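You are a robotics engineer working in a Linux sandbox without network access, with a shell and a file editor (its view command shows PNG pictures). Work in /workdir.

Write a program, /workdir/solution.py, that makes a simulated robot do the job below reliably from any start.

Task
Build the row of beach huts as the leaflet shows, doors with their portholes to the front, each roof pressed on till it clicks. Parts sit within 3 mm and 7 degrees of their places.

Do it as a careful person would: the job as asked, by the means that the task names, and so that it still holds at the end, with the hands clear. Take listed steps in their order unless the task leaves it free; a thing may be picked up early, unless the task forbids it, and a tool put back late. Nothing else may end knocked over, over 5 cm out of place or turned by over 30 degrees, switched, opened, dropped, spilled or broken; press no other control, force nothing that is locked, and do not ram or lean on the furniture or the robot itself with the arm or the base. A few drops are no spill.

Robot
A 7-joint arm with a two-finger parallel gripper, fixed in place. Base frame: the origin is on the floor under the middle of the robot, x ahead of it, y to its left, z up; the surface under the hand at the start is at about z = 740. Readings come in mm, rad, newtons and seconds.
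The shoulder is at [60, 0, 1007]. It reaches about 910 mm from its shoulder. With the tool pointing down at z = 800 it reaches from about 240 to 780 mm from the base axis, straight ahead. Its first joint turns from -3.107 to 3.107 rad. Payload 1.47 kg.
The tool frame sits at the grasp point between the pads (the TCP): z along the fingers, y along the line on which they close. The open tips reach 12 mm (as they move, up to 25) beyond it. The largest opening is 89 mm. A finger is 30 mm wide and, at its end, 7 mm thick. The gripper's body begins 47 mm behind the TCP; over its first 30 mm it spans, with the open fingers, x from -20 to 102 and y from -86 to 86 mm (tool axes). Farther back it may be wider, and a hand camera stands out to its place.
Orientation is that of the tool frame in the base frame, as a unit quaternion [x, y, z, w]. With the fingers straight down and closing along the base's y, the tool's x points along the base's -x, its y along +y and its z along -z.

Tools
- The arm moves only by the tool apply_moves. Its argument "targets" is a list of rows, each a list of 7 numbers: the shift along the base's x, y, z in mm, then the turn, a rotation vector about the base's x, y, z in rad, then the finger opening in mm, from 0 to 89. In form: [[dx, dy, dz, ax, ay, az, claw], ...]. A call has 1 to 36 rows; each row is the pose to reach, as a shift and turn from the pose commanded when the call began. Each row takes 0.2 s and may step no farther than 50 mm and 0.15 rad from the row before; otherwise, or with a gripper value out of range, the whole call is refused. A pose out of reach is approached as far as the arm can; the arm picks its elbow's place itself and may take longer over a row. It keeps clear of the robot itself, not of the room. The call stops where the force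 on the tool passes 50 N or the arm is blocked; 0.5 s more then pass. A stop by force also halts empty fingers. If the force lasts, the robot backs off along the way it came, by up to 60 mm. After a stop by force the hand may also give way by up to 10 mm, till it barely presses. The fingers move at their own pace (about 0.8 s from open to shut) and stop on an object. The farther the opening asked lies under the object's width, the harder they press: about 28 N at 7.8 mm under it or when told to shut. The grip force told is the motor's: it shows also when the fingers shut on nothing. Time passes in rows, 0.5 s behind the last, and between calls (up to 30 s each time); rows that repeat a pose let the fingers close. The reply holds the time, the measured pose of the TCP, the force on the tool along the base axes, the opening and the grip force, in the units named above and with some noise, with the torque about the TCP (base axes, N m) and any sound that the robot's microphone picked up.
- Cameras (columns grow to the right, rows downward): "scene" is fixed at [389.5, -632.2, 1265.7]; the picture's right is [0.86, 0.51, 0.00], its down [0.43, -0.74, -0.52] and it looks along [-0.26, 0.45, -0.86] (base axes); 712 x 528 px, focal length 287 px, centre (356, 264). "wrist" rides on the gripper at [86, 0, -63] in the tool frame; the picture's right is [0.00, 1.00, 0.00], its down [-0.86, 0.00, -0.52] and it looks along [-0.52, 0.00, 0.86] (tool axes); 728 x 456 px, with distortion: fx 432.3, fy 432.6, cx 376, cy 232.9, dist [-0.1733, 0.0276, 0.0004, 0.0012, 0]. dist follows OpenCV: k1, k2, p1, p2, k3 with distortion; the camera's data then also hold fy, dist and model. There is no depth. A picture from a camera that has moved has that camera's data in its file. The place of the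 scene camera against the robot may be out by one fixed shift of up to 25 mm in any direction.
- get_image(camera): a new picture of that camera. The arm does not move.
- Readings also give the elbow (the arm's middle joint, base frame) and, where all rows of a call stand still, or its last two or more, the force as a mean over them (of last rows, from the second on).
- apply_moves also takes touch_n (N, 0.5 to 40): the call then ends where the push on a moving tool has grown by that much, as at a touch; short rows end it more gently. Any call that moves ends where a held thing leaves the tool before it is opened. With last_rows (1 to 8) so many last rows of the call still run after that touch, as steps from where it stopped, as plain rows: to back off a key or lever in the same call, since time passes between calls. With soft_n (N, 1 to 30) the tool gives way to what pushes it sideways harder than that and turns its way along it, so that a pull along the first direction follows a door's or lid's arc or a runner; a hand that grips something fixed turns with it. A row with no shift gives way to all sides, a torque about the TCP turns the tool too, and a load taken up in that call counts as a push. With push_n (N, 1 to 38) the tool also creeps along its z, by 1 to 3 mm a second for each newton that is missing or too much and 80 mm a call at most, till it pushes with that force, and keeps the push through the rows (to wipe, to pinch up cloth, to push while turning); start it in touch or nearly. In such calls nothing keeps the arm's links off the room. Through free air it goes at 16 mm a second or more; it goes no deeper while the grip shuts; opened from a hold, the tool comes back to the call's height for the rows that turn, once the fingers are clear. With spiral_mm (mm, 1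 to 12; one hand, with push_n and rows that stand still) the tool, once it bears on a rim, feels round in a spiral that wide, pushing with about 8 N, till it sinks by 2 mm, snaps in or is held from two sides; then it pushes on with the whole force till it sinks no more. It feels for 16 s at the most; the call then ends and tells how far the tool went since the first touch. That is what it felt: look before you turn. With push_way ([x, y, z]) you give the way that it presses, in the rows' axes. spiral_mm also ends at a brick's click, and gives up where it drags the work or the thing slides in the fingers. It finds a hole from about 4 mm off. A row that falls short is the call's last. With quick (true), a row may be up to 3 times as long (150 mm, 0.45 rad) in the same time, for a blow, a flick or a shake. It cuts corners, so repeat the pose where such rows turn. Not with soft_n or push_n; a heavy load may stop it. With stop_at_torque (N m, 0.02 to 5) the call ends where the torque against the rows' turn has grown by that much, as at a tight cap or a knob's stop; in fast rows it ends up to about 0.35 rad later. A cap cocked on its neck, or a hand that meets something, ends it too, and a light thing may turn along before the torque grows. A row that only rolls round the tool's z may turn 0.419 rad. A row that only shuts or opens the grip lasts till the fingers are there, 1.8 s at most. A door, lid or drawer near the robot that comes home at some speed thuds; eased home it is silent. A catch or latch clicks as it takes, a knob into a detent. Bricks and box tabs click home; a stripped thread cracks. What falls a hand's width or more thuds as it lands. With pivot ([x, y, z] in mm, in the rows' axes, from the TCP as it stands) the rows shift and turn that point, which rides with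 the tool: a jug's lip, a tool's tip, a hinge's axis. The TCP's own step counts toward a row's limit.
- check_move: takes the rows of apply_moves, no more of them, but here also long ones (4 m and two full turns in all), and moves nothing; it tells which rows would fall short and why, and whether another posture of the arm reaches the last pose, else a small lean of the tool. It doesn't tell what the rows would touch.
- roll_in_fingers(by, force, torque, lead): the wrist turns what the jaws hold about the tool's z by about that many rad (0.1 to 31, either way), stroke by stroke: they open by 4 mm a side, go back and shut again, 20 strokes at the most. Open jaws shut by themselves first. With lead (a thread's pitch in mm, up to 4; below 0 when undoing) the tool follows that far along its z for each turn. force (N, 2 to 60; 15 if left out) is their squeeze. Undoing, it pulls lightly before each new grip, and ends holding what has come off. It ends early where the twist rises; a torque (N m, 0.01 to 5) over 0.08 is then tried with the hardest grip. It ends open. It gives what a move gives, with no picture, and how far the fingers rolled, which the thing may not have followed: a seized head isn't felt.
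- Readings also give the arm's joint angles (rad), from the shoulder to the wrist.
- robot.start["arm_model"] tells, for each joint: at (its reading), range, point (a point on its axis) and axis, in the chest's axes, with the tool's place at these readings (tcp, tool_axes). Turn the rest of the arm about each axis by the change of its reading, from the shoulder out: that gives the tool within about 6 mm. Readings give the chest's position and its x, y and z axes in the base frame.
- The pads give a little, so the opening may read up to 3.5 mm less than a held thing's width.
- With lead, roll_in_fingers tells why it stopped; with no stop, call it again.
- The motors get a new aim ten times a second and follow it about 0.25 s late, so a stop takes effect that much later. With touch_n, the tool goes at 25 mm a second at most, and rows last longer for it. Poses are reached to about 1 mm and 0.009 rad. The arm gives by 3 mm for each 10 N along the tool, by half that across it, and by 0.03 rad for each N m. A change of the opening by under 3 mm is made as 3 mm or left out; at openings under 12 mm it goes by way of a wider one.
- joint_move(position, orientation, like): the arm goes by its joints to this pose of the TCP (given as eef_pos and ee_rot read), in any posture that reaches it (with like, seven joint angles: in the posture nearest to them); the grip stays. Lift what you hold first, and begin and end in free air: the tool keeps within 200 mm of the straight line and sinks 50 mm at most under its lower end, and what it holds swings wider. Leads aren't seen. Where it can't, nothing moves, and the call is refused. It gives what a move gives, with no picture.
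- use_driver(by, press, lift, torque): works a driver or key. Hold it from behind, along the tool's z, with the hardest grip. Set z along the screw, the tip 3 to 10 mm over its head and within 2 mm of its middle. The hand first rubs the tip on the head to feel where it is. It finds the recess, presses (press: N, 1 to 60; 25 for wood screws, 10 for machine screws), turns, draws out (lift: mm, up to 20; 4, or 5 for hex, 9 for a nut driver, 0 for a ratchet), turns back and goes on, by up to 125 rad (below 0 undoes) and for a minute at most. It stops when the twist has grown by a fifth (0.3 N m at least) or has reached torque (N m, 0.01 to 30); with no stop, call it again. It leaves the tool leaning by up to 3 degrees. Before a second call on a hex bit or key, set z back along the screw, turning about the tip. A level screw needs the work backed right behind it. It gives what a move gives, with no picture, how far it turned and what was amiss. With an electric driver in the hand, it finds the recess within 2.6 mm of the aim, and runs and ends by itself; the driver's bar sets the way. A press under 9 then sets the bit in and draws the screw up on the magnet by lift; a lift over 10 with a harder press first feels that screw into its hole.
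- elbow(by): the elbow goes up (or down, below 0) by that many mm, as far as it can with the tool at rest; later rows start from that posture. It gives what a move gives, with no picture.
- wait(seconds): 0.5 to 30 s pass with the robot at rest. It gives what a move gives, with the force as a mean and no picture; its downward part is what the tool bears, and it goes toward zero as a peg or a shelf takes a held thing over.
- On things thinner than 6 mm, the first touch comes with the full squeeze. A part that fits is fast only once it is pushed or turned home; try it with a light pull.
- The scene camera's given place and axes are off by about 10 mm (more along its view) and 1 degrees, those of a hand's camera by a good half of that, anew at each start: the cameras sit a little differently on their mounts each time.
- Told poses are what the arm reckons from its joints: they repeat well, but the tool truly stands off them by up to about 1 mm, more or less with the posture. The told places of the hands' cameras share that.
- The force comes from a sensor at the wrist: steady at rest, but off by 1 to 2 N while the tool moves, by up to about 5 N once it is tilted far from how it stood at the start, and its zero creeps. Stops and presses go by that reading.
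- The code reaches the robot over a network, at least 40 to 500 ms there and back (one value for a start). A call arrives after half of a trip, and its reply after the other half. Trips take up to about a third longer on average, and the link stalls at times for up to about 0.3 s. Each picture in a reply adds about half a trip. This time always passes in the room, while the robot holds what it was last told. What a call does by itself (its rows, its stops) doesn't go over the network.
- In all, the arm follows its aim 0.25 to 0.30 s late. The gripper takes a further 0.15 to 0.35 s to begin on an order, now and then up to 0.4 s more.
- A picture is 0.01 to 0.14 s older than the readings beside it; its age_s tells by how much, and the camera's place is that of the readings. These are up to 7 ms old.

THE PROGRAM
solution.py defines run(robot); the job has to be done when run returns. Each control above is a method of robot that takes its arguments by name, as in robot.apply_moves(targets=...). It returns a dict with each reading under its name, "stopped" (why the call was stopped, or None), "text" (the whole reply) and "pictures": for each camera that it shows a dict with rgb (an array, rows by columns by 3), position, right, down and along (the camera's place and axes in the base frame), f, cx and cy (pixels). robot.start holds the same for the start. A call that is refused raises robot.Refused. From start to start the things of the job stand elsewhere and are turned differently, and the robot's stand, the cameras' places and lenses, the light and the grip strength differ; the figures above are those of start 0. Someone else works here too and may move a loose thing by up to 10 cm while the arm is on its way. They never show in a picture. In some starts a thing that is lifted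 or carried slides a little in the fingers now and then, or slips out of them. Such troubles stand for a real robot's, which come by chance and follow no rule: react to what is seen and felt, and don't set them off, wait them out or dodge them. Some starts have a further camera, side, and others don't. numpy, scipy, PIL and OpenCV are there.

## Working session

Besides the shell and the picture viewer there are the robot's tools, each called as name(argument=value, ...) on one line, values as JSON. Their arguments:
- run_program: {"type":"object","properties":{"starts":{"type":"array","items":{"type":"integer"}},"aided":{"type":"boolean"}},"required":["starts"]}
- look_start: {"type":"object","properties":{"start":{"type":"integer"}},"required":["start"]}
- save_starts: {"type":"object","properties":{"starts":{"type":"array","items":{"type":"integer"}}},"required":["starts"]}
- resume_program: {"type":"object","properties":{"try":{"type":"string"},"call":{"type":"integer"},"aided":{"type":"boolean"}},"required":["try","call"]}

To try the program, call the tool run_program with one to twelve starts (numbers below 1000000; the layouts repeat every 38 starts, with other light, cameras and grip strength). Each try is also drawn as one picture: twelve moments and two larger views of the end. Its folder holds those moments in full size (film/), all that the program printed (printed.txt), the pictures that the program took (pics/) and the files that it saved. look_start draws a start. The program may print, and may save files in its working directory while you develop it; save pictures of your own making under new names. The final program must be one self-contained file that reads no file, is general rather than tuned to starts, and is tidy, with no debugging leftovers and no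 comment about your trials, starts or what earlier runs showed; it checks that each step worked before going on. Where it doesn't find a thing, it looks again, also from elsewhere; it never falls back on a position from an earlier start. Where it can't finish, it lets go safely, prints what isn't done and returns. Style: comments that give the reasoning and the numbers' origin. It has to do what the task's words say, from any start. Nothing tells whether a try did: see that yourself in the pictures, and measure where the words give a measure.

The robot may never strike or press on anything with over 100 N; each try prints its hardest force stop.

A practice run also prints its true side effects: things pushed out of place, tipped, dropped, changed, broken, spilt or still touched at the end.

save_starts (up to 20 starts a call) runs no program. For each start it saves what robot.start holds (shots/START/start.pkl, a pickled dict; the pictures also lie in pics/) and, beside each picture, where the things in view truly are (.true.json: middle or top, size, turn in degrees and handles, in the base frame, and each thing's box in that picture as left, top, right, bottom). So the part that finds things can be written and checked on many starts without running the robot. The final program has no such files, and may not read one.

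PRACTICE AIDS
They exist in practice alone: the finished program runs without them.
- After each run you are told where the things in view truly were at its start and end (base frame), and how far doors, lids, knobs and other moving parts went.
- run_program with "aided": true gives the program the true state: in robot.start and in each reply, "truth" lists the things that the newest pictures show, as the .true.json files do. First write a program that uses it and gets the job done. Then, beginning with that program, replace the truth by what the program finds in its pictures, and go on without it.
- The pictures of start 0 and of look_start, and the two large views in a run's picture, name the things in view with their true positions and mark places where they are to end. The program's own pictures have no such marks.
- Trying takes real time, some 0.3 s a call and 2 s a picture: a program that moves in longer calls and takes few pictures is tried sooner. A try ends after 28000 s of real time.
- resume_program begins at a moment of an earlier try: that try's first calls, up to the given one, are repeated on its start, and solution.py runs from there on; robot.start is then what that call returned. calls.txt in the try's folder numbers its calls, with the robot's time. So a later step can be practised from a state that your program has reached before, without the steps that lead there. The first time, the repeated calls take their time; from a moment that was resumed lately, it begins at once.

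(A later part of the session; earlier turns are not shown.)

```bash
cd /workdir && cat src/c_see.py src/d_find.py
```

```text
# ----------------------------------------------------------------------------------------
# Pictures, and fitting models to them
# ----------------------------------------------------------------------------------------


class Body:
    """A thing in the room: its kind, model and pose."""

    def __init__(self, kind, shape, T=np.eye(4), colour=""):
        self.kind, self.shape, self.T, self.colour = kind, shape, T, colour

    def __str__(self):
        return f"{self.colour} {self.kind}".strip()

    def at(self, T):
        return Body(self.kind, self.shape, T, self.colour)

    @property
    def middle(self):
        return apply(self.T, self.shape.middle)

    def distance(self, points):
        return self.shape.distance(apply(inverse(self.T), points))

    def cast(self, eye, rays):
        """Depth along each ray (inf for a miss) and the paint there (-1 for a miss)."""
        depth, paint = np.full(len(rays), np.inf), np.full(len(rays), -1)
        to = self.middle - eye
        near = (rays @ to) ** 2 > to @ to - self.shape.radius ** 2
        if near.any():
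            d, face = self.shape.cast(apply(inverse(self.T), eye), rays[near] @ self.T[:3, :3])
            depth[near], paint[near] = d, np.where(face < 0, -1, self.shape.paint[face])
        return depth, paint


def cast(bodies, eye, rays):
    depth, paint = np.full(len(rays), np.inf), np.full(len(rays), -1)
    for body in bodies:
        d, p = body.cast(eye, rays)
        paint, depth = np.where(d < depth, p, paint), np.minimum(d, depth)
    return depth, paint


def tones(rgb):
    """Colours as (warmth, greenness, lightness) in logarithms, so that light only shifts them."""
    mix = np.array([[1, -0.5, 1 / 3], [0, 1, 1 / 3], [-1, -0.5, 1 / 3]], np.float32)
    return np.log(rgb + np.float32(4)) @ mix


def table_tone(picture):
    """The tone of the green table top, the picture's white balance; None if little shows."""
    t = tones(cv2.blur(picture["rgb"], (5, 5))[::4, ::4].astype(np.float32)).reshape(-1, 3)
    top = (abs(t[:, 0] - 0.05) < 0.25) & (abs(t[:, 1] - 0.13) < 0.07) & (t[:, 2] > 3.7)
    return np.median(t[top], 0) if top.mean() > 0.05 else None


def misfit(tone, paint, spread=RAW_SPREAD):
    """Squared distance of tones from paints, in units of those paints' spread."""
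    return (((tone - PAINT_TONE[paint]) / spread[paint]) ** 2).sum(-1)


def camera_pose(picture):
    axes = np.array([picture["right"], picture["down"], picture["along"]]).T
    return pose(picture["position"], Rotation.from_matrix(axes).as_matrix())


class View:
    """One picture, with where its camera stood."""

    def __init__(self, picture, balance, mount=np.eye(4)):
        self.told = camera_pose(picture)
        self.cam = self.told @ mount
        self.focal = np.array([picture["f"], picture.get("fy", picture["f"])])
        self.centre = np.array([picture["cx"], picture["cy"]])
        self.dist = np.array(picture.get("dist", np.zeros(5)), float)
        self.rgb = cv2.GaussianBlur(picture["rgb"].astype(np.float32), (0, 0), 0.7)
        self.size = np.array(self.rgb.shape[1::-1])
        self.balance = np.array(balance, np.float32)
        self.lens = (*self.focal, *self.centre, *self.dist, *self.size)
        self.blinds = []    # the fingers and what they hold, which hide part of the picture

    @property
    def eye(self):
        return self.cam[:3, 3]

    def project(self, points):
        c = (points - self.eye) @ self.cam[:3, :3]
        xy = np.clip(c[..., :2] / np.maximum(c[..., 2:], 1e-3), -3, 3)
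        return self._distort(xy) * self.focal + self.centre

    def _distort(self, xy):
        k1, k2, p1, p2, k3 = self.dist
        x, y = xy[..., 0], xy[..., 1]
        r = x * x + y * y
        skew = np.stack([2 * p1 * x * y + p2 * (r + 2 * x * x),
                         p1 * (r + 2 * y * y) + 2 * p2 * x * y], -1)
        return xy * (1 + r * (k1 + r * (k2 + r * k3)))[..., None] + skew

    def rays(self, pixels):
        aim = (np.asarray(pixels, float) - self.centre) / self.focal
        xy = aim.copy()
        for _ in range(12):
            xy += aim - self._distort(xy)
        return unit(np.concatenate([xy, np.ones_like(xy[..., :1])], -1) @ self.cam[:3, :3].T)

    def within(self, pixels, margin=0):
        return ((pixels >= margin) & (pixels <= self.size - 1 - margin)).all(-1)

    def read(self, pixels):
        """Colours at a two-dimensional array of pixels."""
        return cv2.remap(self.rgb, pixels.astype(np.float32), None, cv2.INTER_LINEAR,
                         borderMode=cv2.BORDER_REPLICATE)

    def tone(self, rgb):
        return tones(rgb) - self.balance


class Outline:
    """The edges of a body that a view should show, and the picture's edges near each."""

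    def __init__(self, view, body, others, reach):
        point, along, paints = self._expected(view, body, others)
        pixel = view.project(point)
        keep = view.within(pixel, 4)
        self.point, along, self.paints, self.pixel = (
            a[keep] for a in (point, along, paints, pixel))
        self.count = len(self.point)
        if not self.count:
            self.slope, self.offset, self.strength = np.zeros((0, 3)), *np.zeros((2, 0, 2 * reach + 1))
            return
        # moves[:, i] is how the pixel moves for 1 mm along axis i.
        moves = (view.project(self.point[:, None] + 0.1 * np.eye(3)) - self.pixel[:, None]) * 10
        across = np.cross(self.point - view.eye, along)
        tangent = unit(np.einsum("ni,nij->nj", along, moves))
        normal = tangent[:, ::-1] * (1, -1)
        normal *= np.sign(np.einsum("ni,nij,nj->n", across, moves, normal))[:, None]
        self.normal = normal
        self.slope = np.einsum("nij,nj->ni", moves, normal)
        self._find_edges(view, normal, tangent, reach)

    @staticmethod
    def _expected(view, body, others):
        shape, eye = body.shape, apply(inverse(body.T), view.eye)
        point, along, n1, n2 = shape.edges.transpose(1, 0, 2)
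        front1, front2 = (((point - eye) * n).sum(1) < 0 for n in (n1, n2))
        keep = (front1 != front2) | (front1 & ((n1 * n2).sum(1) < 0.85))
        point, along = point[keep], along[keep]
        # A ray past either side of an edge tells whether it shows, and what lies beside it.
        across, far = 0.1 * unit(np.cross(point - eye, along)), norm(point - eye)
        (da, fa), (db, fb) = (shape.cast(eye, unit(point + s * across - eye)) for s in (-1, 1))
        paints = np.stack([np.where(f < 0, -1, shape.paint[f]) for f in (fa, fb)], 1)
        shows = (np.maximum(da, db) > far - 0.6) & (np.minimum(da, db) > far - 3)
        shows &= np.minimum(da, db) < far + 3
        real = (paints[:, 0] != paints[:, 1]) | (np.maximum(da, db) > far + 3)
        real |= (shape.planes[fa, :3] * shape.planes[fb, :3]).sum(1) < 0.85
        keep = shows & real
        point, along = apply(body.T, point[keep]), along[keep] @ body.T[:3, :3].T
        hidden = cast(list(others) + view.blinds, view.eye, unit(point - view.eye))[0]
        clear = hidden > far[keep] - 1
        return point[clear], along[clear], paints[keep][clear]

    def _find_edges(self, view, normal, tangent, reach):
        steps = np.arange(-reach - 3, reach + 4)[None, :, None]
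        line = self.pixel[:, None] + steps * normal[:, None]
        rgb = sum(view.read(line + k * tangent[:, None]) for k in (-1.2, 0, 1.2)) / 3
        change = norm(rgb[:, 2:] - rgb[:, :-2])
        before, here, after = change[:, 1:-3], change[:, 2:-2], change[:, 3:-1]
        peak = (here >= before) & (here > after)
        bend = np.minimum(before - 2 * here + after, -1e-6)
        self.offset = steps[:, 3:-3, 0] + np.clip(0.5 * (before - after) / bend, -0.5, 0.5)
        contrast = here / (rgb[:, 3:-3].mean(2) + 25)
        strength = peak * contrast ** 2 / (contrast ** 2 + 0.1 ** 2)
        # An edge counts for more where the colours beside it are the expected ones.
        tone = view.tone(rgb)
        for side, beside in enumerate((tone[:, :-6], tone[:, 6:])):
            own, other = self.paints[:, side, None], self.paints[:, 1 - side, None]
            like = 1 / (1 + (misfit(beside, np.where(own < 0, other, own)) / 12) ** 2)
            strength *= np.where(own < 0, 1 - 0.5 * like, 0.15 + 0.85 * like)
        self.strength = strength

    def motion(self, about):
        """Pixels that each edge moves for a shift (mm) and for a turn (rad) about a point."""
        return np.hstack([self.slope, np.cross(self.point - about, self.slope)])


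def align(outlines, motion, stiffness, lag, reach):
    """The step in the unknowns that lays the outlines on the pictures' edges.

    motion tells how each edge moves with the unknowns; stiffness and lag draw them towards
    their expected values. Each round pairs edges anew, within a narrower window.
    """
    offset = np.vstack([o.offset for o in outlines])
    strength = np.vstack([o.strength for o in outlines])
    step, rows = np.zeros(len(lag)), np.arange(len(offset))
    for window in np.geomspace(reach / 2, max(0.7, reach / 6), 6):
        like = strength * np.exp(-0.5 * ((offset - (motion @ step)[:, None]) / window) ** 2)
        best = like.argmax(1)
        weight = like[rows, best] / max(1.0, window)
        firmness = motion.T @ (motion * weight[:, None]) + stiffness
        step = np.linalg.solve(firmness, motion.T @ (weight * offset[rows, best]) + stiffness @ lag)
    return step, like[rows, best], firmness


def nudged(body, step):
    return shifted(turned(body.T, step[3:], body.middle), step[:3])


def refine(body, views, others=(), spread=(5, 5, 5, 0.2, 0.2, 0.2), reaches=(8, 4, 3), axes=np.eye(3)):
    """Moves a body onto its edges in the views; returns the share of its edges that are met.

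    spread is how far (mm, rad; along and about the axes) the pose may be from the given one.
    """
    first, frame = body.at(body.T), np.kron(np.eye(2), axes)
    stiffness = frame @ np.diag(np.array(spread, float) ** -2) @ frame.T
    for reach in reaches:
        outlines = [Outline(view, body, others, reach) for view in views]
        if sum(o.count for o in outlines) < 10:
            return 0.0
        lag = np.r_[first.middle - body.middle, turn_between(body.T, first.T)]
        motion = np.vstack([o.motion(body.middle) for o in outlines])
        step, met, body.firmness = align(outlines, motion, stiffness, lag, reach)
        body.T = nudged(body, step)
    return met.mean()


# ----------------------------------------------------------------------------------------
# Finding things by their colours
# ----------------------------------------------------------------------------------------


class Evidence:
    """Per pixel of a view, at half size: the log odds of a paint against what is known to be there."""

    lenses = {}    # every pixel's ray in the camera's frame, worked out once for each lens

    def __init__(self, view, known=()):
        self.view, self.tone = view, view.tone(view.rgb[::2, ::2])
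        shape = self.tone.shape[:2]
        if view.lens not in self.lenses:
            pixels = 2 * np.indices(shape)[::-1].reshape(2, -1).T
            self.lenses[view.lens] = (view.rays(pixels) @ view.cam[:3, :3]).astype(np.float32)
        self.rays = self.lenses[view.lens] @ view.cam[:3, :3].T.astype(np.float32)
        self.depth, self.paint = np.full(shape, np.inf, np.float32), np.full(shape, PAINTS.index("table"))
        self.explain(*view.blinds)
        self.clear = cv2.erode(np.isinf(self.depth).astype(np.uint8), np.ones((5, 5)),
                               borderValue=0, borderType=cv2.BORDER_CONSTANT)
        self.explain(*known)
        self.informed, self.densities = bool(known), {}
        if known:
            self._even_light()
        self.anything = sum(self._density(PAINTS.index(p)) * share for p, share in GROUND.items())
        self.most = 3.0    # a pixel's greatest say

    def _even_light(self):
        """Takes out glare and broad shadows, as they show on the bare table and felt nearby."""
        stray = self.tone - PAINT_TONE[self.paint]
        bare = np.isin(self.paint, (PAINTS.index("table"), PAINTS.index("felt")))
        bare &= (abs(stray[..., :2]) < (0.2, 0.045)).all(2)
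        weight = bare.astype(np.float32)
        for _ in range(3):
            sums = cv2.blur(cv2.blur(np.dstack([stray * weight[..., None], weight]), (55, 55)), (55, 55))
            light = sums[..., :3] / (sums[..., 3:] + 0.01)
            # Small shadows and grey parts are darker than the bare ground, white parts much lighter.
            weight = bare * np.exp(-((stray - light)[..., 2] / 0.3 - 0.5) ** 2)
        self.tone = self.tone - light

    def _density(self, paint):
        # Heavy tails and a floor, since glare and coloured shadows stray far.
        if paint not in self.densities:
            spread = EVEN_SPREAD if self.informed else RAW_SPREAD
            self.densities[paint] = (1 + misfit(self.tone, paint, spread) / 8) ** -5.5 / spread[paint].prod() + 0.3
        return self.densities[paint]

    def explain(self, *bodies):
        """Takes these bodies into what is known."""
        depth, paint = (a.reshape(self.depth.shape) for a in cast(bodies, self.view.eye, self.rays))
        self.paint, self.depth = np.where(depth < self.depth, paint, self.paint), np.minimum(depth, self.depth)
        self.odds, self.ground = {}, None

    def of(self, paint):
        if self.ground is None:
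            self.ground = self.anything
            if self.informed:
                # A known paint may show a pixel beside its place.
                known = [cv2.dilate((self.paint == p).astype(np.uint8), np.ones((3, 3))) * self._density(p)
                         for p in np.unique(self.paint)]
                self.ground = 0.3 * self.anything + np.max(known, 0)
        if paint not in self.odds:
            self.odds[paint] = np.clip(np.log(self._density(paint) / self.ground), -3, self.most) * self.clear
        return self.odds[paint]

    def pixels(self, points):
        return (self.view.project(points) / 2).astype(np.float32)

    def score(self, body, shifts, grain):
        """For each shift of the body: the log odds summed over the mm2 that it shows, and that area."""
        view = self.view
        corners = view.project(apply(body.T, body.shape.all))
        gap = grain * view.focal[0] / norm(body.middle - view.eye)
        low, high = np.maximum(corners.min(0), -50), np.minimum(corners.max(0), view.size + 50)
        if (high - low).min() < gap:
            return np.zeros((2, len(shifts)))
        pixels = np.mgrid[low[0]:high[0]:gap, low[1]:high[1]:gap].reshape(2, -1).T + gap / 2
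        depth, paint = body.cast(view.eye, view.rays(pixels))
        pixels, depth, paint = (a[paint >= 0] for a in (pixels, depth, paint))
        # A small shift only slides the body's picture along.
        slide = view.project(body.middle + shifts) - view.project(body.middle)
        at = [np.clip((pixels[:, i] + slide[:, i, None]) / 2 + 0.5, 0, view.size[i] // 2 - 1).astype(int)
              for i in (1, 0)]
        at = at[0] * self.depth.shape[1] + at[1]
        further = shifts @ unit(body.middle - view.eye)
        shows = (self.depth.take(at) > depth + further[:, None] - 6) & (self.clear.take(at) > 0)
        odds = sum((self.of(p).take(at[:, paint == p]) * shows[:, paint == p]).sum(1) for p in np.unique(paint))
        return np.array([odds + np.zeros(len(shifts)), shows.sum(1)]) * grain ** 2


def seen_from_above(evidence, paint, pixels):
    """The log odds of a paint on a grid of points, summed over the views, and how many show each."""
    return (sum(cv2.remap(e.of(paint), p, None, cv2.INTER_LINEAR) for e, p in zip(evidence, pixels)),
            sum(cv2.remap(e.clear, p, None, cv2.INTER_NEAREST) for e, p in zip(evidence, pixels)))


def grid(half, cell):
    xs, ys = (np.arange(-round(h / cell), round(h / cell) + 1) * float(cell) for h in half)
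    return box(xs, ys, [0]).reshape(len(xs), -1, 3)


def locate_flat(model, evidence, centre, reach, cell, yaws):
    """Where a flat thing lies on the table, roughly: its plan is slid over the views' colours."""
    shape, rim = model.shape, 30    # mm of green table all round tell it from the wooden floor
    ground, spots = grid((reach, reach), cell) + centre, grid((shape.radius + rim,) * 2, cell)
    _, face = shape.cast(1e4 * EZ, unit(spots.reshape(-1, 3) - 1e4 * EZ))
    plan = np.where(face < 0, -1, shape.paint[face]).reshape(spots.shape[:2])
    near = cv2.dilate((plan >= 0).astype(np.uint8), np.ones((2 * round(rim / cell) + 1,) * 2)) > 0
    plan[near & (plan < 0)] = PAINTS.index("table")
    odds, pixels = {}, [e.pixels(ground) for e in evidence]
    for paint in np.unique(plan[plan >= 0]):
        total, count = seen_from_above(evidence, paint, pixels)
        odds[paint] = total / np.maximum(count, 1)
    best = (-np.inf, None)
    for yaw in yaws:
        spin = cv2.getRotationMatrix2D(((len(plan) - 1) / 2,) * 2, yaw / DEG, 1)
        score = sum(cv2.filter2D(o, -1, cv2.warpAffine((plan == p).astype(np.float32), spin, plan.shape),
                                 borderType=cv2.BORDER_CONSTANT) for p, o in odds.items())
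        if score.max() > best[0]:
            best = score.max(), pose(ground.reshape(-1, 3)[score.argmax()], yaw * EZ)
    return model.at(best[1]), best[0] / (plan >= 0).sum()


def judge(body, evidence, met):
    """Notes on a body how well it explains the views; its merit weighs colours and edges together."""
    odds, area = sum(e.score(body, np.zeros((1, 3)), body.shape.radius / 16)[:, 0] for e in evidence)
    body.likeness, body.met = odds / max(area, 1), met
    body.merit = max(odds + 0.5 * area, 0) * met / len(evidence)
    return body


def convincing(body):
    likeness, met = KINDS[body.kind].proof
    return body.likeness > likeness and body.met > met


def buried(body, others):
    """Whether more of a body lies within other things than a peg in its hole would."""
    skin = apply(body.T, body.shape.skin[::5])
    return np.any([other.distance(skin) < -1 for other in others], 0).mean() > 0.35


def settle(body, evidence, others, slack=5):
    """Fits a body at rest to the views; it is let lean only where that fits clearly better."""
    views, level_body = [e.view for e in evidence], body.at(body.T)
    met = refine(level_body, views, others, (slack, slack, 3, 0.002, 0.002, 0.3), (8, 5, 3))
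    leaning = body.at(level_body.T)
    lean_met = refine(leaning, views, others, (3, 3, 3, 0.3, 0.3, 0.2), (8, 5, 3, 3))
    if lean_met > 1.08 * met and (leaning.T[:3, :3] @ level_body.T[2, :3])[2] < math.cos(2.5 * DEG):
        level_body, met = leaning, lean_met
    fits = [judge(level_body, evidence, met)]
    if body.kind == "door":    # its outline is the same either way round; only the porthole's colours tell
        fits.append(judge(body.at(level_body.T @ pose(turn=math.pi * EZ)), evidence, met))
    return max(fits, key=lambda fit: fit.likeness)


def sweep(model, turns, near, evidence, floors, span):
    """For each turn of a model, the place near a point where its colours fit best; the best first."""
    shape, steps = model.shape, np.linspace(-span, span, 11)
    shifts, tried = box(steps, steps, np.array(floors) - floors[0]), []
    for R in turns:
        at = np.r_[near[:2] - (R @ shape.middle)[:2], floors[0] - (shape.all @ R[2]).min()]
        body = model.at(pose(at, R))
        score = sum(e.score(body, shifts, shape.radius / 11)[0] for e in evidence)
        tried.append((score.max(), body.at(shifted(body.T, shifts[score.argmax()]))))
    return [body for _, body in sorted(tried, key=lambda t: -t[0])]


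def locate_sheet(evidence, near, yaw):
    """The easel's pose. Walls are white too, so the green table before the sheet is matched with it."""
    model = Body("leaflet", Shape(sheet_solids() + [("table", box(both(260), (-50, 0), (0, 0.05)))], 20), near)
    for span, fan in ((150, 30), (50, 12), (20, 5)):
        turns = [pose(turn=(yaw + a * DEG) * EZ)[:3, :3] for a in np.linspace(-fan, fan, 7)]
        model = sweep(model, turns, model.middle, evidence, [near[2, 3]], span)[0]
        yaw = heading(model.T[:3, 0])
    return model.T


def rest_turns(kind, leans):
    """A part's rotations in each of these leans, at every 15 degrees about the vertical."""
    turns = []
    for lean in leans:
        folds = KINDS[kind].folds if lean == UPRIGHT else 1
        yaws = np.linspace(0, 360 / folds, 24 // folds, endpoint=False)
        turns += [(pose(turn=yaw * DEG * EZ) @ pose(turn=np.array(lean) * DEG))[:3, :3] for yaw in yaws]
    return turns


class Stock:
    """Finds parts in a patch of the table, one after the other, from views of it."""

    CELL = 3

    def __init__(self, views, known, patch, half, table):
        self.known, self.table, self.barren = list(known), table, []
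        self.evidence = [Evidence(view, known) for view in views]
        self.ground = apply(patch, grid(half, self.CELL)) * (1, 1, 0)
        self.layers = [[e.pixels(self.ground + (table + z) * EZ) for e in self.evidence]
                       for z in (8, 17, 26, 37, 50)]
        self.top = self._table_top()
        for e in self.evidence:
            # Beyond the table's edge any colour may show, so it proves nothing there.
            floor = e.view.eye + e.rays * (table - e.view.eye[2]) / np.minimum(e.rays[:, 2:], -0.01)
            cells = (apply(inverse(patch), floor)[:, 1::-1] + half[::-1]) / self.CELL
            inside = cv2.remap(self.top, cells.reshape(*e.depth.shape, 2).astype(np.float32), None,
                               cv2.INTER_NEAREST)
            e.most, e.odds = np.where(inside, np.float32(3), np.float32(0)), {}

    def _table_top(self):
        """The cells within the outline of the green top and the things on it."""
        pixels = [e.pixels(self.ground + self.table * EZ) for e in self.evidence]
        green = [((misfit(e.tone, PAINTS.index("table")) < 12) & (e.clear > 0)).astype(np.float32) for e in self.evidence]
        votes = sum(cv2.remap(g, p, None, cv2.INTER_NEAREST) for g, p in zip(green, pixels))
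        shown = seen_from_above(self.evidence, 0, pixels)[1]
        top = cv2.erode((votes > 0.5 * shown).astype(np.uint8), np.ones((5, 5)))
        for body in self.known:
            top |= body.distance(self.ground.reshape(-1, 3) + (self.table + 4) * EZ).reshape(top.shape) < -3
        if top.any():
            cv2.fillConvexPoly(top, cv2.convexHull(cv2.findNonZero(top)), 1)
        return top

    def spots(self, paint, width, count):
        """The places where most views agree on a patch of that paint."""
        votes = []
        for pixels in self.layers:
            total, shown = seen_from_above(self.evidence, PAINTS.index(paint), pixels)
            votes.append(cv2.GaussianBlur(np.maximum(total, 0) / np.maximum(shown, 3), (0, 0), width / 3 / self.CELL))
        votes, spots = np.max(votes, 0) * cv2.dilate(self.top, np.ones((9, 9))), []
        for _ in range(count):
            if votes.max() < 0.08:
                break
            spots.append(self.ground.reshape(-1, 3)[votes.argmax()] + (self.table + 25) * EZ)
            votes[norm((self.ground - spots[-1])[..., :2]) < 10 + 0.7 * width] = 0
        return spots

    def facing(self, point, count=4):
        """The views that show a point best."""
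        def badness(e):
            pixel = e.pixels(point)
            if not e.view.within(2 * pixel, 12) or not e.clear[int(pixel[1]), int(pixel[0])]:
                return np.inf
            far = norm(point - e.view.eye)
            return far + 150 * (e.depth[int(pixel[1]), int(pixel[0])] < far - 10)
        return [e for e in sorted(self.evidence, key=badness)[:count] if badness(e) < np.inf]

    def at(self, model, spot, leans):
        evidence = self.facing(spot)
        if len(evidence) < 2:
            return None
        others = [b for b in self.known if norm(b.middle - spot) < 120 + b.shape.radius]
        turns, floors, fits = rest_turns(model.kind, leans), self.table + np.array([0, 9, 20]), []
        # The patch of paint needn't be the part's middle, so a second sweep is made round the first fit.
        for _ in range(2):
            tries = sweep(model, turns, spot, evidence, floors, 6 + 0.3 * model.shape.radius)
            upright = [b for b in tries if b.T[2, 2] > 0.99][:1]
            tries = list(itertools.islice((b for b in tries if not buried(b, others)), 4))
            tries += [b for b in upright if b not in tries]
            fits += [b for b in (settle(body, evidence, others) for body in tries) if not buried(b, others)]
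            best = max(fits, key=lambda b: b.merit, default=None)
            if best is None or best.met < 0.15:
                break
            spot = best.middle
        return best

    def find(self, model, leans):
        """The part, posed, at the first likely spot where it fits; None if there is none."""
        paint, width = KINDS[model.kind].key
        for spot in self.spots(paint or model.colour, width, 8):
            if any(shape is model.shape and norm(spot - other) < 5 for shape, other in self.barren):
                continue
            body = self.at(model, spot, leans)
            if body and convincing(body):
                self.take(body)
                return body
            self.barren.append((model.shape, spot))
        return None

    def take(self, body):
        self.known.append(body)
        for e in self.evidence:
            e.explain(body)
```

```bash
cd /workdir && cat src/e_arm.py src/f_room.py
```

```text
# ----------------------------------------------------------------------------------------
# The arm: its joints, the room that it takes up, and its moves
# ----------------------------------------------------------------------------------------

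# The wrist camera's nominal place on the tool, from the robot's description.
CAMERA = pose((86.4, 0, -63.4), Rotation.from_matrix(
    np.array([[0, 1, 0], [-0.856, 0, -0.517], [-0.517, 0, 0.856]]).T).as_matrix())
OPEN = 89.0

# A finger: its tip at the origin, the pad's face in the plane y = 0.
FINGER = Shape([("black", box(both(15), (0, 7), (-40, 0))),
                ("black", box(both(8), (0, 13.6), (-40, -8.3)))], 3.0)


def tip_reach(opening):
    """How far the finger tips stand beyond the TCP: the fingers swing on a parallel linkage."""
    return float(np.interp(opening, (14, 25, 40, 55, 70, 89), (25.2, 25.0, 24.1, 22.0, 18.9, 12.1)))


def finger_poses(opening):
    return [pose(turn=a * EZ) @ pose((0, opening / 2, tip_reach(opening))) for a in (0, math.pi)]


def balls(centres, radius):
    return np.c_[centres, np.full(len(centres), radius)]


def filled(xs, ys, zs, radius):
    """Balls that fill a block."""
    spans = [np.linspace(a + 0.65 * radius, b - 0.65 * radius, math.ceil((b - a) / radius) - 1)
             for a, b in (xs, ys, zs)]
    return balls(box(*spans), radius)


def moved(T, solid):
    return np.c_[apply(T, solid[:, :3]), solid[:, 3]]


HAND_BODY = np.vstack([
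    filled(both(21), both(51), (-100, -47), 12), filled(both(32), both(51), (-160, -90), 18),
    filled((-54, -25), both(16), (-113, -80), 10), filled((73, 108), both(14), (-100, -55), 10),
    filled((30, 108), both(16), (-165, -95), 14), balls(np.linspace(-165 * EZ, -280 * EZ, 7), 43)])


@functools.lru_cache(None)
def hand_balls(opening):
    """The hand as rows of (x, y, z, radius) in the tool frame."""
    tip, elbow = tip_reach(opening), 48 + 0.36 * opening
    link = np.linspace((0, opening / 2 + 6, tip - 44), (0, elbow, tip - 64), 7)
    link = np.vstack([link, np.linspace(link[-1], (0, 45, -85), 5)])
    fingers = [balls(apply(T, FINGER.skin), 0) for T in finger_poses(opening)]
    return np.vstack([*fingers, balls(link, 10), balls(link * (1, -1, 1), 10), HAND_BODY])


def pointing_down(yaw):
    """Tool axes with the fingers straight down and the camera looking towards yaw."""
    return np.array([-level(yaw), level(yaw + math.pi / 2), -EZ]).T


class Kinematics:
    """The joints as robot.start tells them."""

    def __init__(self, start):
        model = start["arm_model"]
        chest = pose(start["chest position"], np.array(start["chest axes"]).T)
        self.zero = np.array(model["at"])
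        self.low, self.high = np.array(model["range"]).T
        self.points = apply(chest, model["point"])
        self.axes = unit(np.array(model["axis"]) @ chest[:3, :3].T)
        self.tool = chest @ pose(model["tcp"], Rotation.from_matrix(np.array(model["tool_axes"]).T).as_matrix())
        self.shoulder = self.points[0]

    def forward(self, q):
        """For rows of joint angles: the tool's poses, and each joint's point and axis."""
        T, points, axes = np.tile(np.eye(4), (len(q), 1, 1)), [], []
        for point, axis, angle in zip(self.points, self.axes, (q - self.zero).T[..., None, None]):
            points.append(T[:, :3, :3] @ point + T[:, :3, 3])
            axes.append(T[:, :3, :3] @ axis)
            K = np.cross(np.eye(3), axis)
            T[:, :3, :3] = T[:, :3, :3] @ (np.eye(3) + np.sin(angle) * K + (1 - np.cos(angle)) * (K @ K))
            T[:, :3, 3] = points[-1] - T[:, :3, :3] @ point
        return T @ self.tool, np.stack(points, 1), np.stack(axes, 1)

    def solve(self, T, q):
        """Takes rows of joint angles to the pose T, with the third joint (the elbow's swivel) kept.

        Returns them with their least distance from a joint limit, below 0 where T isn't reached.
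        """
        q, free = np.array(q, float), [0, 1, 3, 4, 5, 6]
        for _ in range(22):
            tool, points, axes = self.forward(q)
            miss = np.c_[(T[:3, 3] - tool[:, :3, 3]) / 300, Rotation.from_matrix(
                T[:3, :3] @ tool[:, :3, :3].transpose(0, 2, 1)).as_rotvec()]
            if norm(miss).max() < 1e-4:
                break
            J = np.concatenate([np.cross(axes, tool[:, None, :3, 3] - points) / 300, axes], 2)[:, free]
            step = np.linalg.solve(J @ J.transpose(0, 2, 1) + 1e-3 * np.eye(6), J @ miss[..., None])[..., 0]
            q[:, free] += step / np.maximum(1, abs(step).max(1) / 0.6)[:, None]
            q[:, 3] = np.clip(q[:, 3], 0.2, 2.85)    # neither folded flat nor stretched straight
        q = (q + math.pi) % (2 * math.pi) - math.pi
        return q, np.where(norm(miss) < 2e-3, np.minimum(q - self.low, self.high - q).min(1), -1)

    def postures(self, T):
        """Joint angles that reach T with room to spare, as (cost, angles), the plainest first."""
        wrist = apply(T, -247 * EZ) - self.shoulder
        if norm(wrist) > 725:
            return []
        swivels = (0, 0.3, -0.3, 0.6, -0.6, 0.9, -0.9)
        wrists = [(0, 1.3)] + [(0, -0.8), (1.5, 1.2), (-1.5, 1.2)] * int(T[2, 2] > -0.8)
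        q, margin = self.solve(T, [(heading(wrist) - 0.6 * s, 0.3, s, 1.3, roll, bend, 0)
                                   for s in swivels for roll, bend in wrists])
        cost = abs(q[:, 2]) + 0.2 * abs(q[:, 4]) + 6 * np.maximum(0, 0.35 - margin)
        return [(cost[i], q[i]) for i in cost.argsort() if margin[i] > 0.1]

    def forearm(self, q):
        """Balls round the links from the elbow to the wrist."""
        points = self.forward(q[None])[1][0]
        return balls(np.vstack([np.linspace(points[3], points[5], 9),
                                np.linspace(points[5], points[6], 4)]), 58)


class Arm:
    """The robot's controls, with the newest readings kept.

    T is the tool's pose as the wrist camera's data tell it, since all things are measured by
    that camera; the tool's own reading stands off it by up to a millimetre. The arm comes to rest
    within half a millimetre of its aim, now on this side and now on that, so moves are reckoned
    from the aim, which follows the readings only slowly.
    """

    def __init__(self, robot):
        self.robot, self.kinematics = robot, Kinematics(robot.start)
        self.claw = OPEN
        self.mount = np.eye(4)    # from the wrist camera's told place to its true one
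        self.offset = np.zeros(3)
        self.clicks = 0
        self._note(robot.start)
        self.aim = self.T

    def _note(self, reply):
        self.T = pose(reply["eef_pos"] + self.offset, Rotation.from_quat(reply["ee_rot"]).as_matrix())
        self.joints, self.opening = np.array(reply["joint angles"]), reply["gripper_width"]
        self.force = np.array(reply["force"])
        self.clicks += bool(re.search("heard:.*(snap|click)", reply["text"]))
        if "heard" in reply["text"] or (reply["stopped"] and "as was asked" not in reply["stopped"]): log("    !", reply["stopped"], re.findall("heard:.*", reply["text"]), self.force, self.opening, CALLS[0]) #D
        return reply["stopped"]

    def _reckon(self, aim):
        if not self.is_at(aim, 2.5):
            self.aim = self.T
        elif norm(self.force) > 2.5:    # a contact holds the tool off its aim
            self.aim = aim
        else:
            self.aim = shifted(turned(aim, 0.25 * turn_between(aim, self.T), aim[:3, 3]),
                               0.25 * (self.T - aim)[:3, 3])

    def rows(self, poses, **options):
        """Runs one row for each pose; tells why the call was stopped, or None."""
        start = self.aim
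        steps = [np.r_[(T - start)[:3, 3], turn_between(start, T), self.claw].tolist() for T in poses]
        stopped, aim = self._note(self.robot.apply_moves(targets=steps, **options)), poses[-1]
        if stopped or "push_n" in options:    # the aim stays on its line, as far along as the tool got
            along = unit((aim - start)[:3, 3]) if stopped else start[:3, 2]
            aim = shifted(aim, along * (along @ (self.T - aim)[:3, 3]))
        self._reckon(aim)
        return stopped

    def follow(self, poses, pace=35.0, **options):
        """Goes straight from pose to pose, by pace mm a row at most; tells why it was stopped, or None."""
        way = [self.aim]
        for T in poses:
            last = way[-1]
            step = np.r_[(T - last)[:3, 3], turn_between(last, T)]
            count = math.ceil(max(norm(step[:3]) / pace, norm(step[3:]) / 0.13, 1))
            way += [shifted(turned(last, s * step[3:], last[:3, 3]), s * step[:3])
                    for s in np.arange(1, count + 1) / count]
        way = way[1:] + way[-1:] * (0 if options else 2)    # two rows more let the arm settle
        while way:
            # A call's turns are rotation vectors, which must stay short of half a turn.
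            batch = list(itertools.takewhile(lambda T: norm(turn_between(self.aim, T)) < 2.6, way[:36]))
            stopped = self.rows(batch, **options)
            way = way[len(batch):]
            if stopped or not self.is_at(batch[-1], 2.5) and way:
                return stopped or "fell short"
        return None

    def line(self, T, pace=35.0):
        return self.follow([T], pace)

    def shift(self, by, pace=35.0):
        return self.line(shifted(self.aim, by), pace)

    def creep(self, T, speed=3.5, touch=3.0):
        """Goes to T at so many mm a second, but stops at a touch; tells whether there was one."""
        return bool(self.follow([T], 0.2 * speed, touch_n=touch))

    def press(self, force):
        self.rows([self.aim] * 8, push_n=force)

    def jump(self, T, q):
        """Goes to T by the joints; tells whether it got there."""
        try:
            self._note(self.robot.joint_move(
                position=(T[:3, 3] - self.offset).tolist(), like=q.tolist(),
                orientation=Rotation.from_matrix(T[:3, :3]).as_quat().tolist()))
        except self.robot.Refused:
            return False
        self._reckon(T)
        return self.is_at(T, 8)

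    def is_at(self, T, within=4.0):
        return norm((self.T - T)[:3, 3]) < within and norm(turn_between(self.T, T)) < 0.01 * within

    def grip(self, claw):
        self.claw = float(np.clip(claw, 0, OPEN))
        self.rows([self.aim] * 3)

    def picture(self):
        picture = self.robot.get_image(camera="wrist")["pictures"]["wrist"]
        T = camera_pose(picture) @ inverse(CAMERA)
        change = (T - self.T)[:3, 3]
        self.T, self.aim, self.offset = T, shifted(self.aim, change), self.offset + change
        return picture

# ----------------------------------------------------------------------------------------
# The room: what stands where, and getting about in it
# ----------------------------------------------------------------------------------------


def clearance(solids, bodies, cap=12.0):
    """The least gap between bodies and each set of balls in solids, told up to cap."""
    flat = solids.reshape(-1, 4)
    gap = np.full(len(flat), cap)
    low, high = (flat[:, :3] - flat[:, 3:]).min(0) - cap, (flat[:, :3] + flat[:, 3:]).max(0) + cap
    for body in bodies:
        corners = apply(body.T, body.shape.all)
        a, b = corners.min(0), corners.max(0)
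        if (a < high).all() and (b > low).all():
            near = np.flatnonzero((abs(flat[:, :3] - (a + b) / 2) - (b - a) / 2).max(1) < flat[:, 3] + cap)
            gap[near] = np.minimum(gap[near], body.distance(flat[near, :3]) - flat[near, 3])
    return gap.reshape(solids.shape[:-1]).min(-1)


LOG = [] #D
class Room:
    """The things as they were last seen, and the arm among them."""

    def __init__(self, robot):
        self.arm = Arm(robot)
        self.table = 740.0    # its height as the task tells it, until it has been felt
        self.balance = None
        self.beach = self.leaflet = None
        self.trays, self.loose, self.built = [], [], []
        self.held = None      # a Body, posed in the tool's frame

    @property
    def furniture(self):
        return [b for b in (self.beach, self.leaflet, *self.trays) if b]

    @property
    def bodies(self):
        return self.furniture + self.built + self.loose

    def view(self):
        """A new picture from the wrist camera."""
        arm = self.arm
        picture = arm.picture()
        balance = table_tone(picture)
        if self.balance is None:
            self.balance = balance
        view = View(picture, (0, 0, 4.7) if self.balance is None else self.balance, arm.mount)
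        view.own_balance = balance
        view.blinds = [Body("finger", FINGER, arm.T @ T) for T in finger_poses(arm.opening)]
        LOG.append((view, arm.T, CALLS[0], [(b.kind, b.colour, b.T) for b in self.bodies], self.held and (self.held.kind, self.held.colour, self.held.T))) #D
        return view

    def move_beach(self, T):
        """Notes that the beach stands at T, and what is built on it with it."""
        change = T @ inverse(self.beach.T)
        for body in (self.beach, *self.built):
            body.T = change @ body.T

    def load(self):
        """Balls round the hand and what it holds, in the tool's frame."""
        hand = hand_balls(round(self.arm.opening))
        hand = np.vstack([hand[hand[:, 3] == 0][::7] + (0, 0, 0, 3), hand[hand[:, 3] > 0]])
        if self.held is None:
            return hand
        return np.vstack([hand, balls(apply(self.held.T, self.held.shape.skin[::15]), 3)])

    def room_at(self, poses, load, joints=(), cap=30.0):
        """The least gap between anything and the load at these poses, or the arm at these joints."""
        solid = np.vstack([moved(T, load) for T in poses] + [self.arm.kinematics.forearm(q) for q in joints])
        return min(clearance(solid, self.bodies, cap), (solid[:, 2] - solid[:, 3]).min() - self.table)

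    def travel(self, T, q):
        """Takes the tool to T, a pose in free air, in the posture q; tells whether it got there."""
        arm, load = self.arm, self.load()
        way = self._low_way(T, q, load)
        if way:
            if arm.follow(way, 45):
                return False
            if arm.is_at(T):
                return True
            log("    low way fell short", arm.joints, q) #D
        # joint_move may sink by 50 mm, so it is begun and ended that far over the things.
        ceiling = 50 + max(apply(b.T, b.shape.all)[:, 2].max() for b in self.bodies if b is not self.leaflet)

        def raised(P):
            solid = moved(P, load)
            return shifted(P, max(0, ceiling - (solid[:, 2] - solid[:, 3]).min()) * EZ)

        if raised(arm.T)[2, 3] > arm.T[2, 3] + 3 and arm.line(raised(arm.T)):
            return False
        for stops in self._routes(raised(T), q, load):
            if all(arm.jump(*stop) for stop in stops):
                return not arm.line(T)
        return False

    def _low_way(self, T, q, load):
        """Poses that lead to T 20 mm over the things with the elbow as it is; None if that won't do."""
        arm, kinematics = self.arm, self.arm.kinematics
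        (end,), (margin,) = kinematics.solve(T, [np.r_[q[:2], arm.joints[2], q[3:]]])
        change = abs(end - arm.joints)
        if margin < 0.15 or change[4] > 1.2 or min(end[5], arm.joints[5]) < 0.3 < change[5] + change[4]:
            return None
        count = 3 + int(max(norm(T[:3, 3] - arm.T[:3, 3]) / 35, change.max() / 0.12))
        joints = np.linspace(arm.joints, end, count)
        poses = kinematics.forward(joints)[0]
        poses[:, 2, 3] = np.linspace(arm.T[2, 3], T[2, 3], count)
        poses[0], poses[-1] = arm.T, T
        if self.room_at([], load, joints[::3]) < 12:
            return None
        if self.room_at(poses, load) > min(21, self.room_at([arm.T, T], load)) - 1:
            return list(poses[1:])
        for height in max(arm.T[2, 3], T[2, 3]) + np.array([0, 20, 40, 70, 100]):
            poses[:, 2, 3] = height
            if self.room_at(poses, load) > 20:
                return [poses[0], *poses, poses[-1], T]    # a pose given twice keeps its corner from being cut
        return None

    def _routes(self, T, q, load):
        """Lists of (pose, joints) that lead to T clear of the leaflet, the most direct first."""
        kinematics = self.arm.kinematics

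        def stop(P, like, radius=np.inf):
            out = (P[:3, 3] - kinematics.shoulder) * (1, 1, 0)
            for back in max(0, norm(out) - radius) + np.array([0, 20, 50]):
                Q = shifted(P, -back * unit(out))
                joints, margin = kinematics.solve(Q, [like])
                if margin[0] > 0.02:
                    break
            return Q, joints[0]

        end = stop(T, q)
        for radius, first, last in ((0, 0, 0), (450, 1, 0), (450, 0, 1), (450, 1, 1), (330, 1, 1)):
            stops = [stop(self.arm.T, self.arm.joints, radius)] * first + [stop(T, q, radius)] * last + [end]
            joints = [self.arm.joints] + [s[1] for s in stops]
            way = np.vstack([np.linspace(a, b, 14)[1:] for a, b in zip(joints, joints[1:])])
            ends = min(self.room_at([P], load, [j]) for P, j in (end, (self.arm.T, self.arm.joints)))
            if self.room_at(kinematics.forward(way)[0], load, way[::3]) > min(25, ends - 5):
                yield stops

    def look_at(self, point, yaw, distance, lean=0.0):
        """A view of a point towards about that yaw, or None; the tool leans out where reach is short."""
        load, options = self.load(), []
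        across = np.cross(unit((point - self.arm.kinematics.shoulder) * (1, 1, 0)), EZ)
        for turn, tilt in itertools.product((0, 15, -15, 30, -30, 50, -50), (0, 12, 24, 36, -12)):
            R = pose(turn=tilt * DEG * across) @ pose(turn=pointing_down(yaw + turn * DEG)) @ pose(turn=-lean * EY)
            options.append((abs(turn) / 30 + abs(tilt) / 15, (R @ CAMERA)[:3, :3]))
        found = []
        for cost, R in sorted(options, key=lambda o: o[0]):
            if found and cost > min(f[0] for f in found):
                break
            for back in range(0, 100, 20):
                T = pose(point - (distance + back) * R[:, 2], R) @ inverse(CAMERA)
                if self.room_at([T], load) > 20:
                    found += [(cost + back / 50 + c, T, q) for c, q in self.arm.kinematics.postures(T)[:1]
                              if self.room_at([], load, [q]) > 20]
                    break
        for _, T, q in sorted(found, key=lambda f: f[0])[:2]:
            if self.travel(T, q):
                return self.view()
        return None
```

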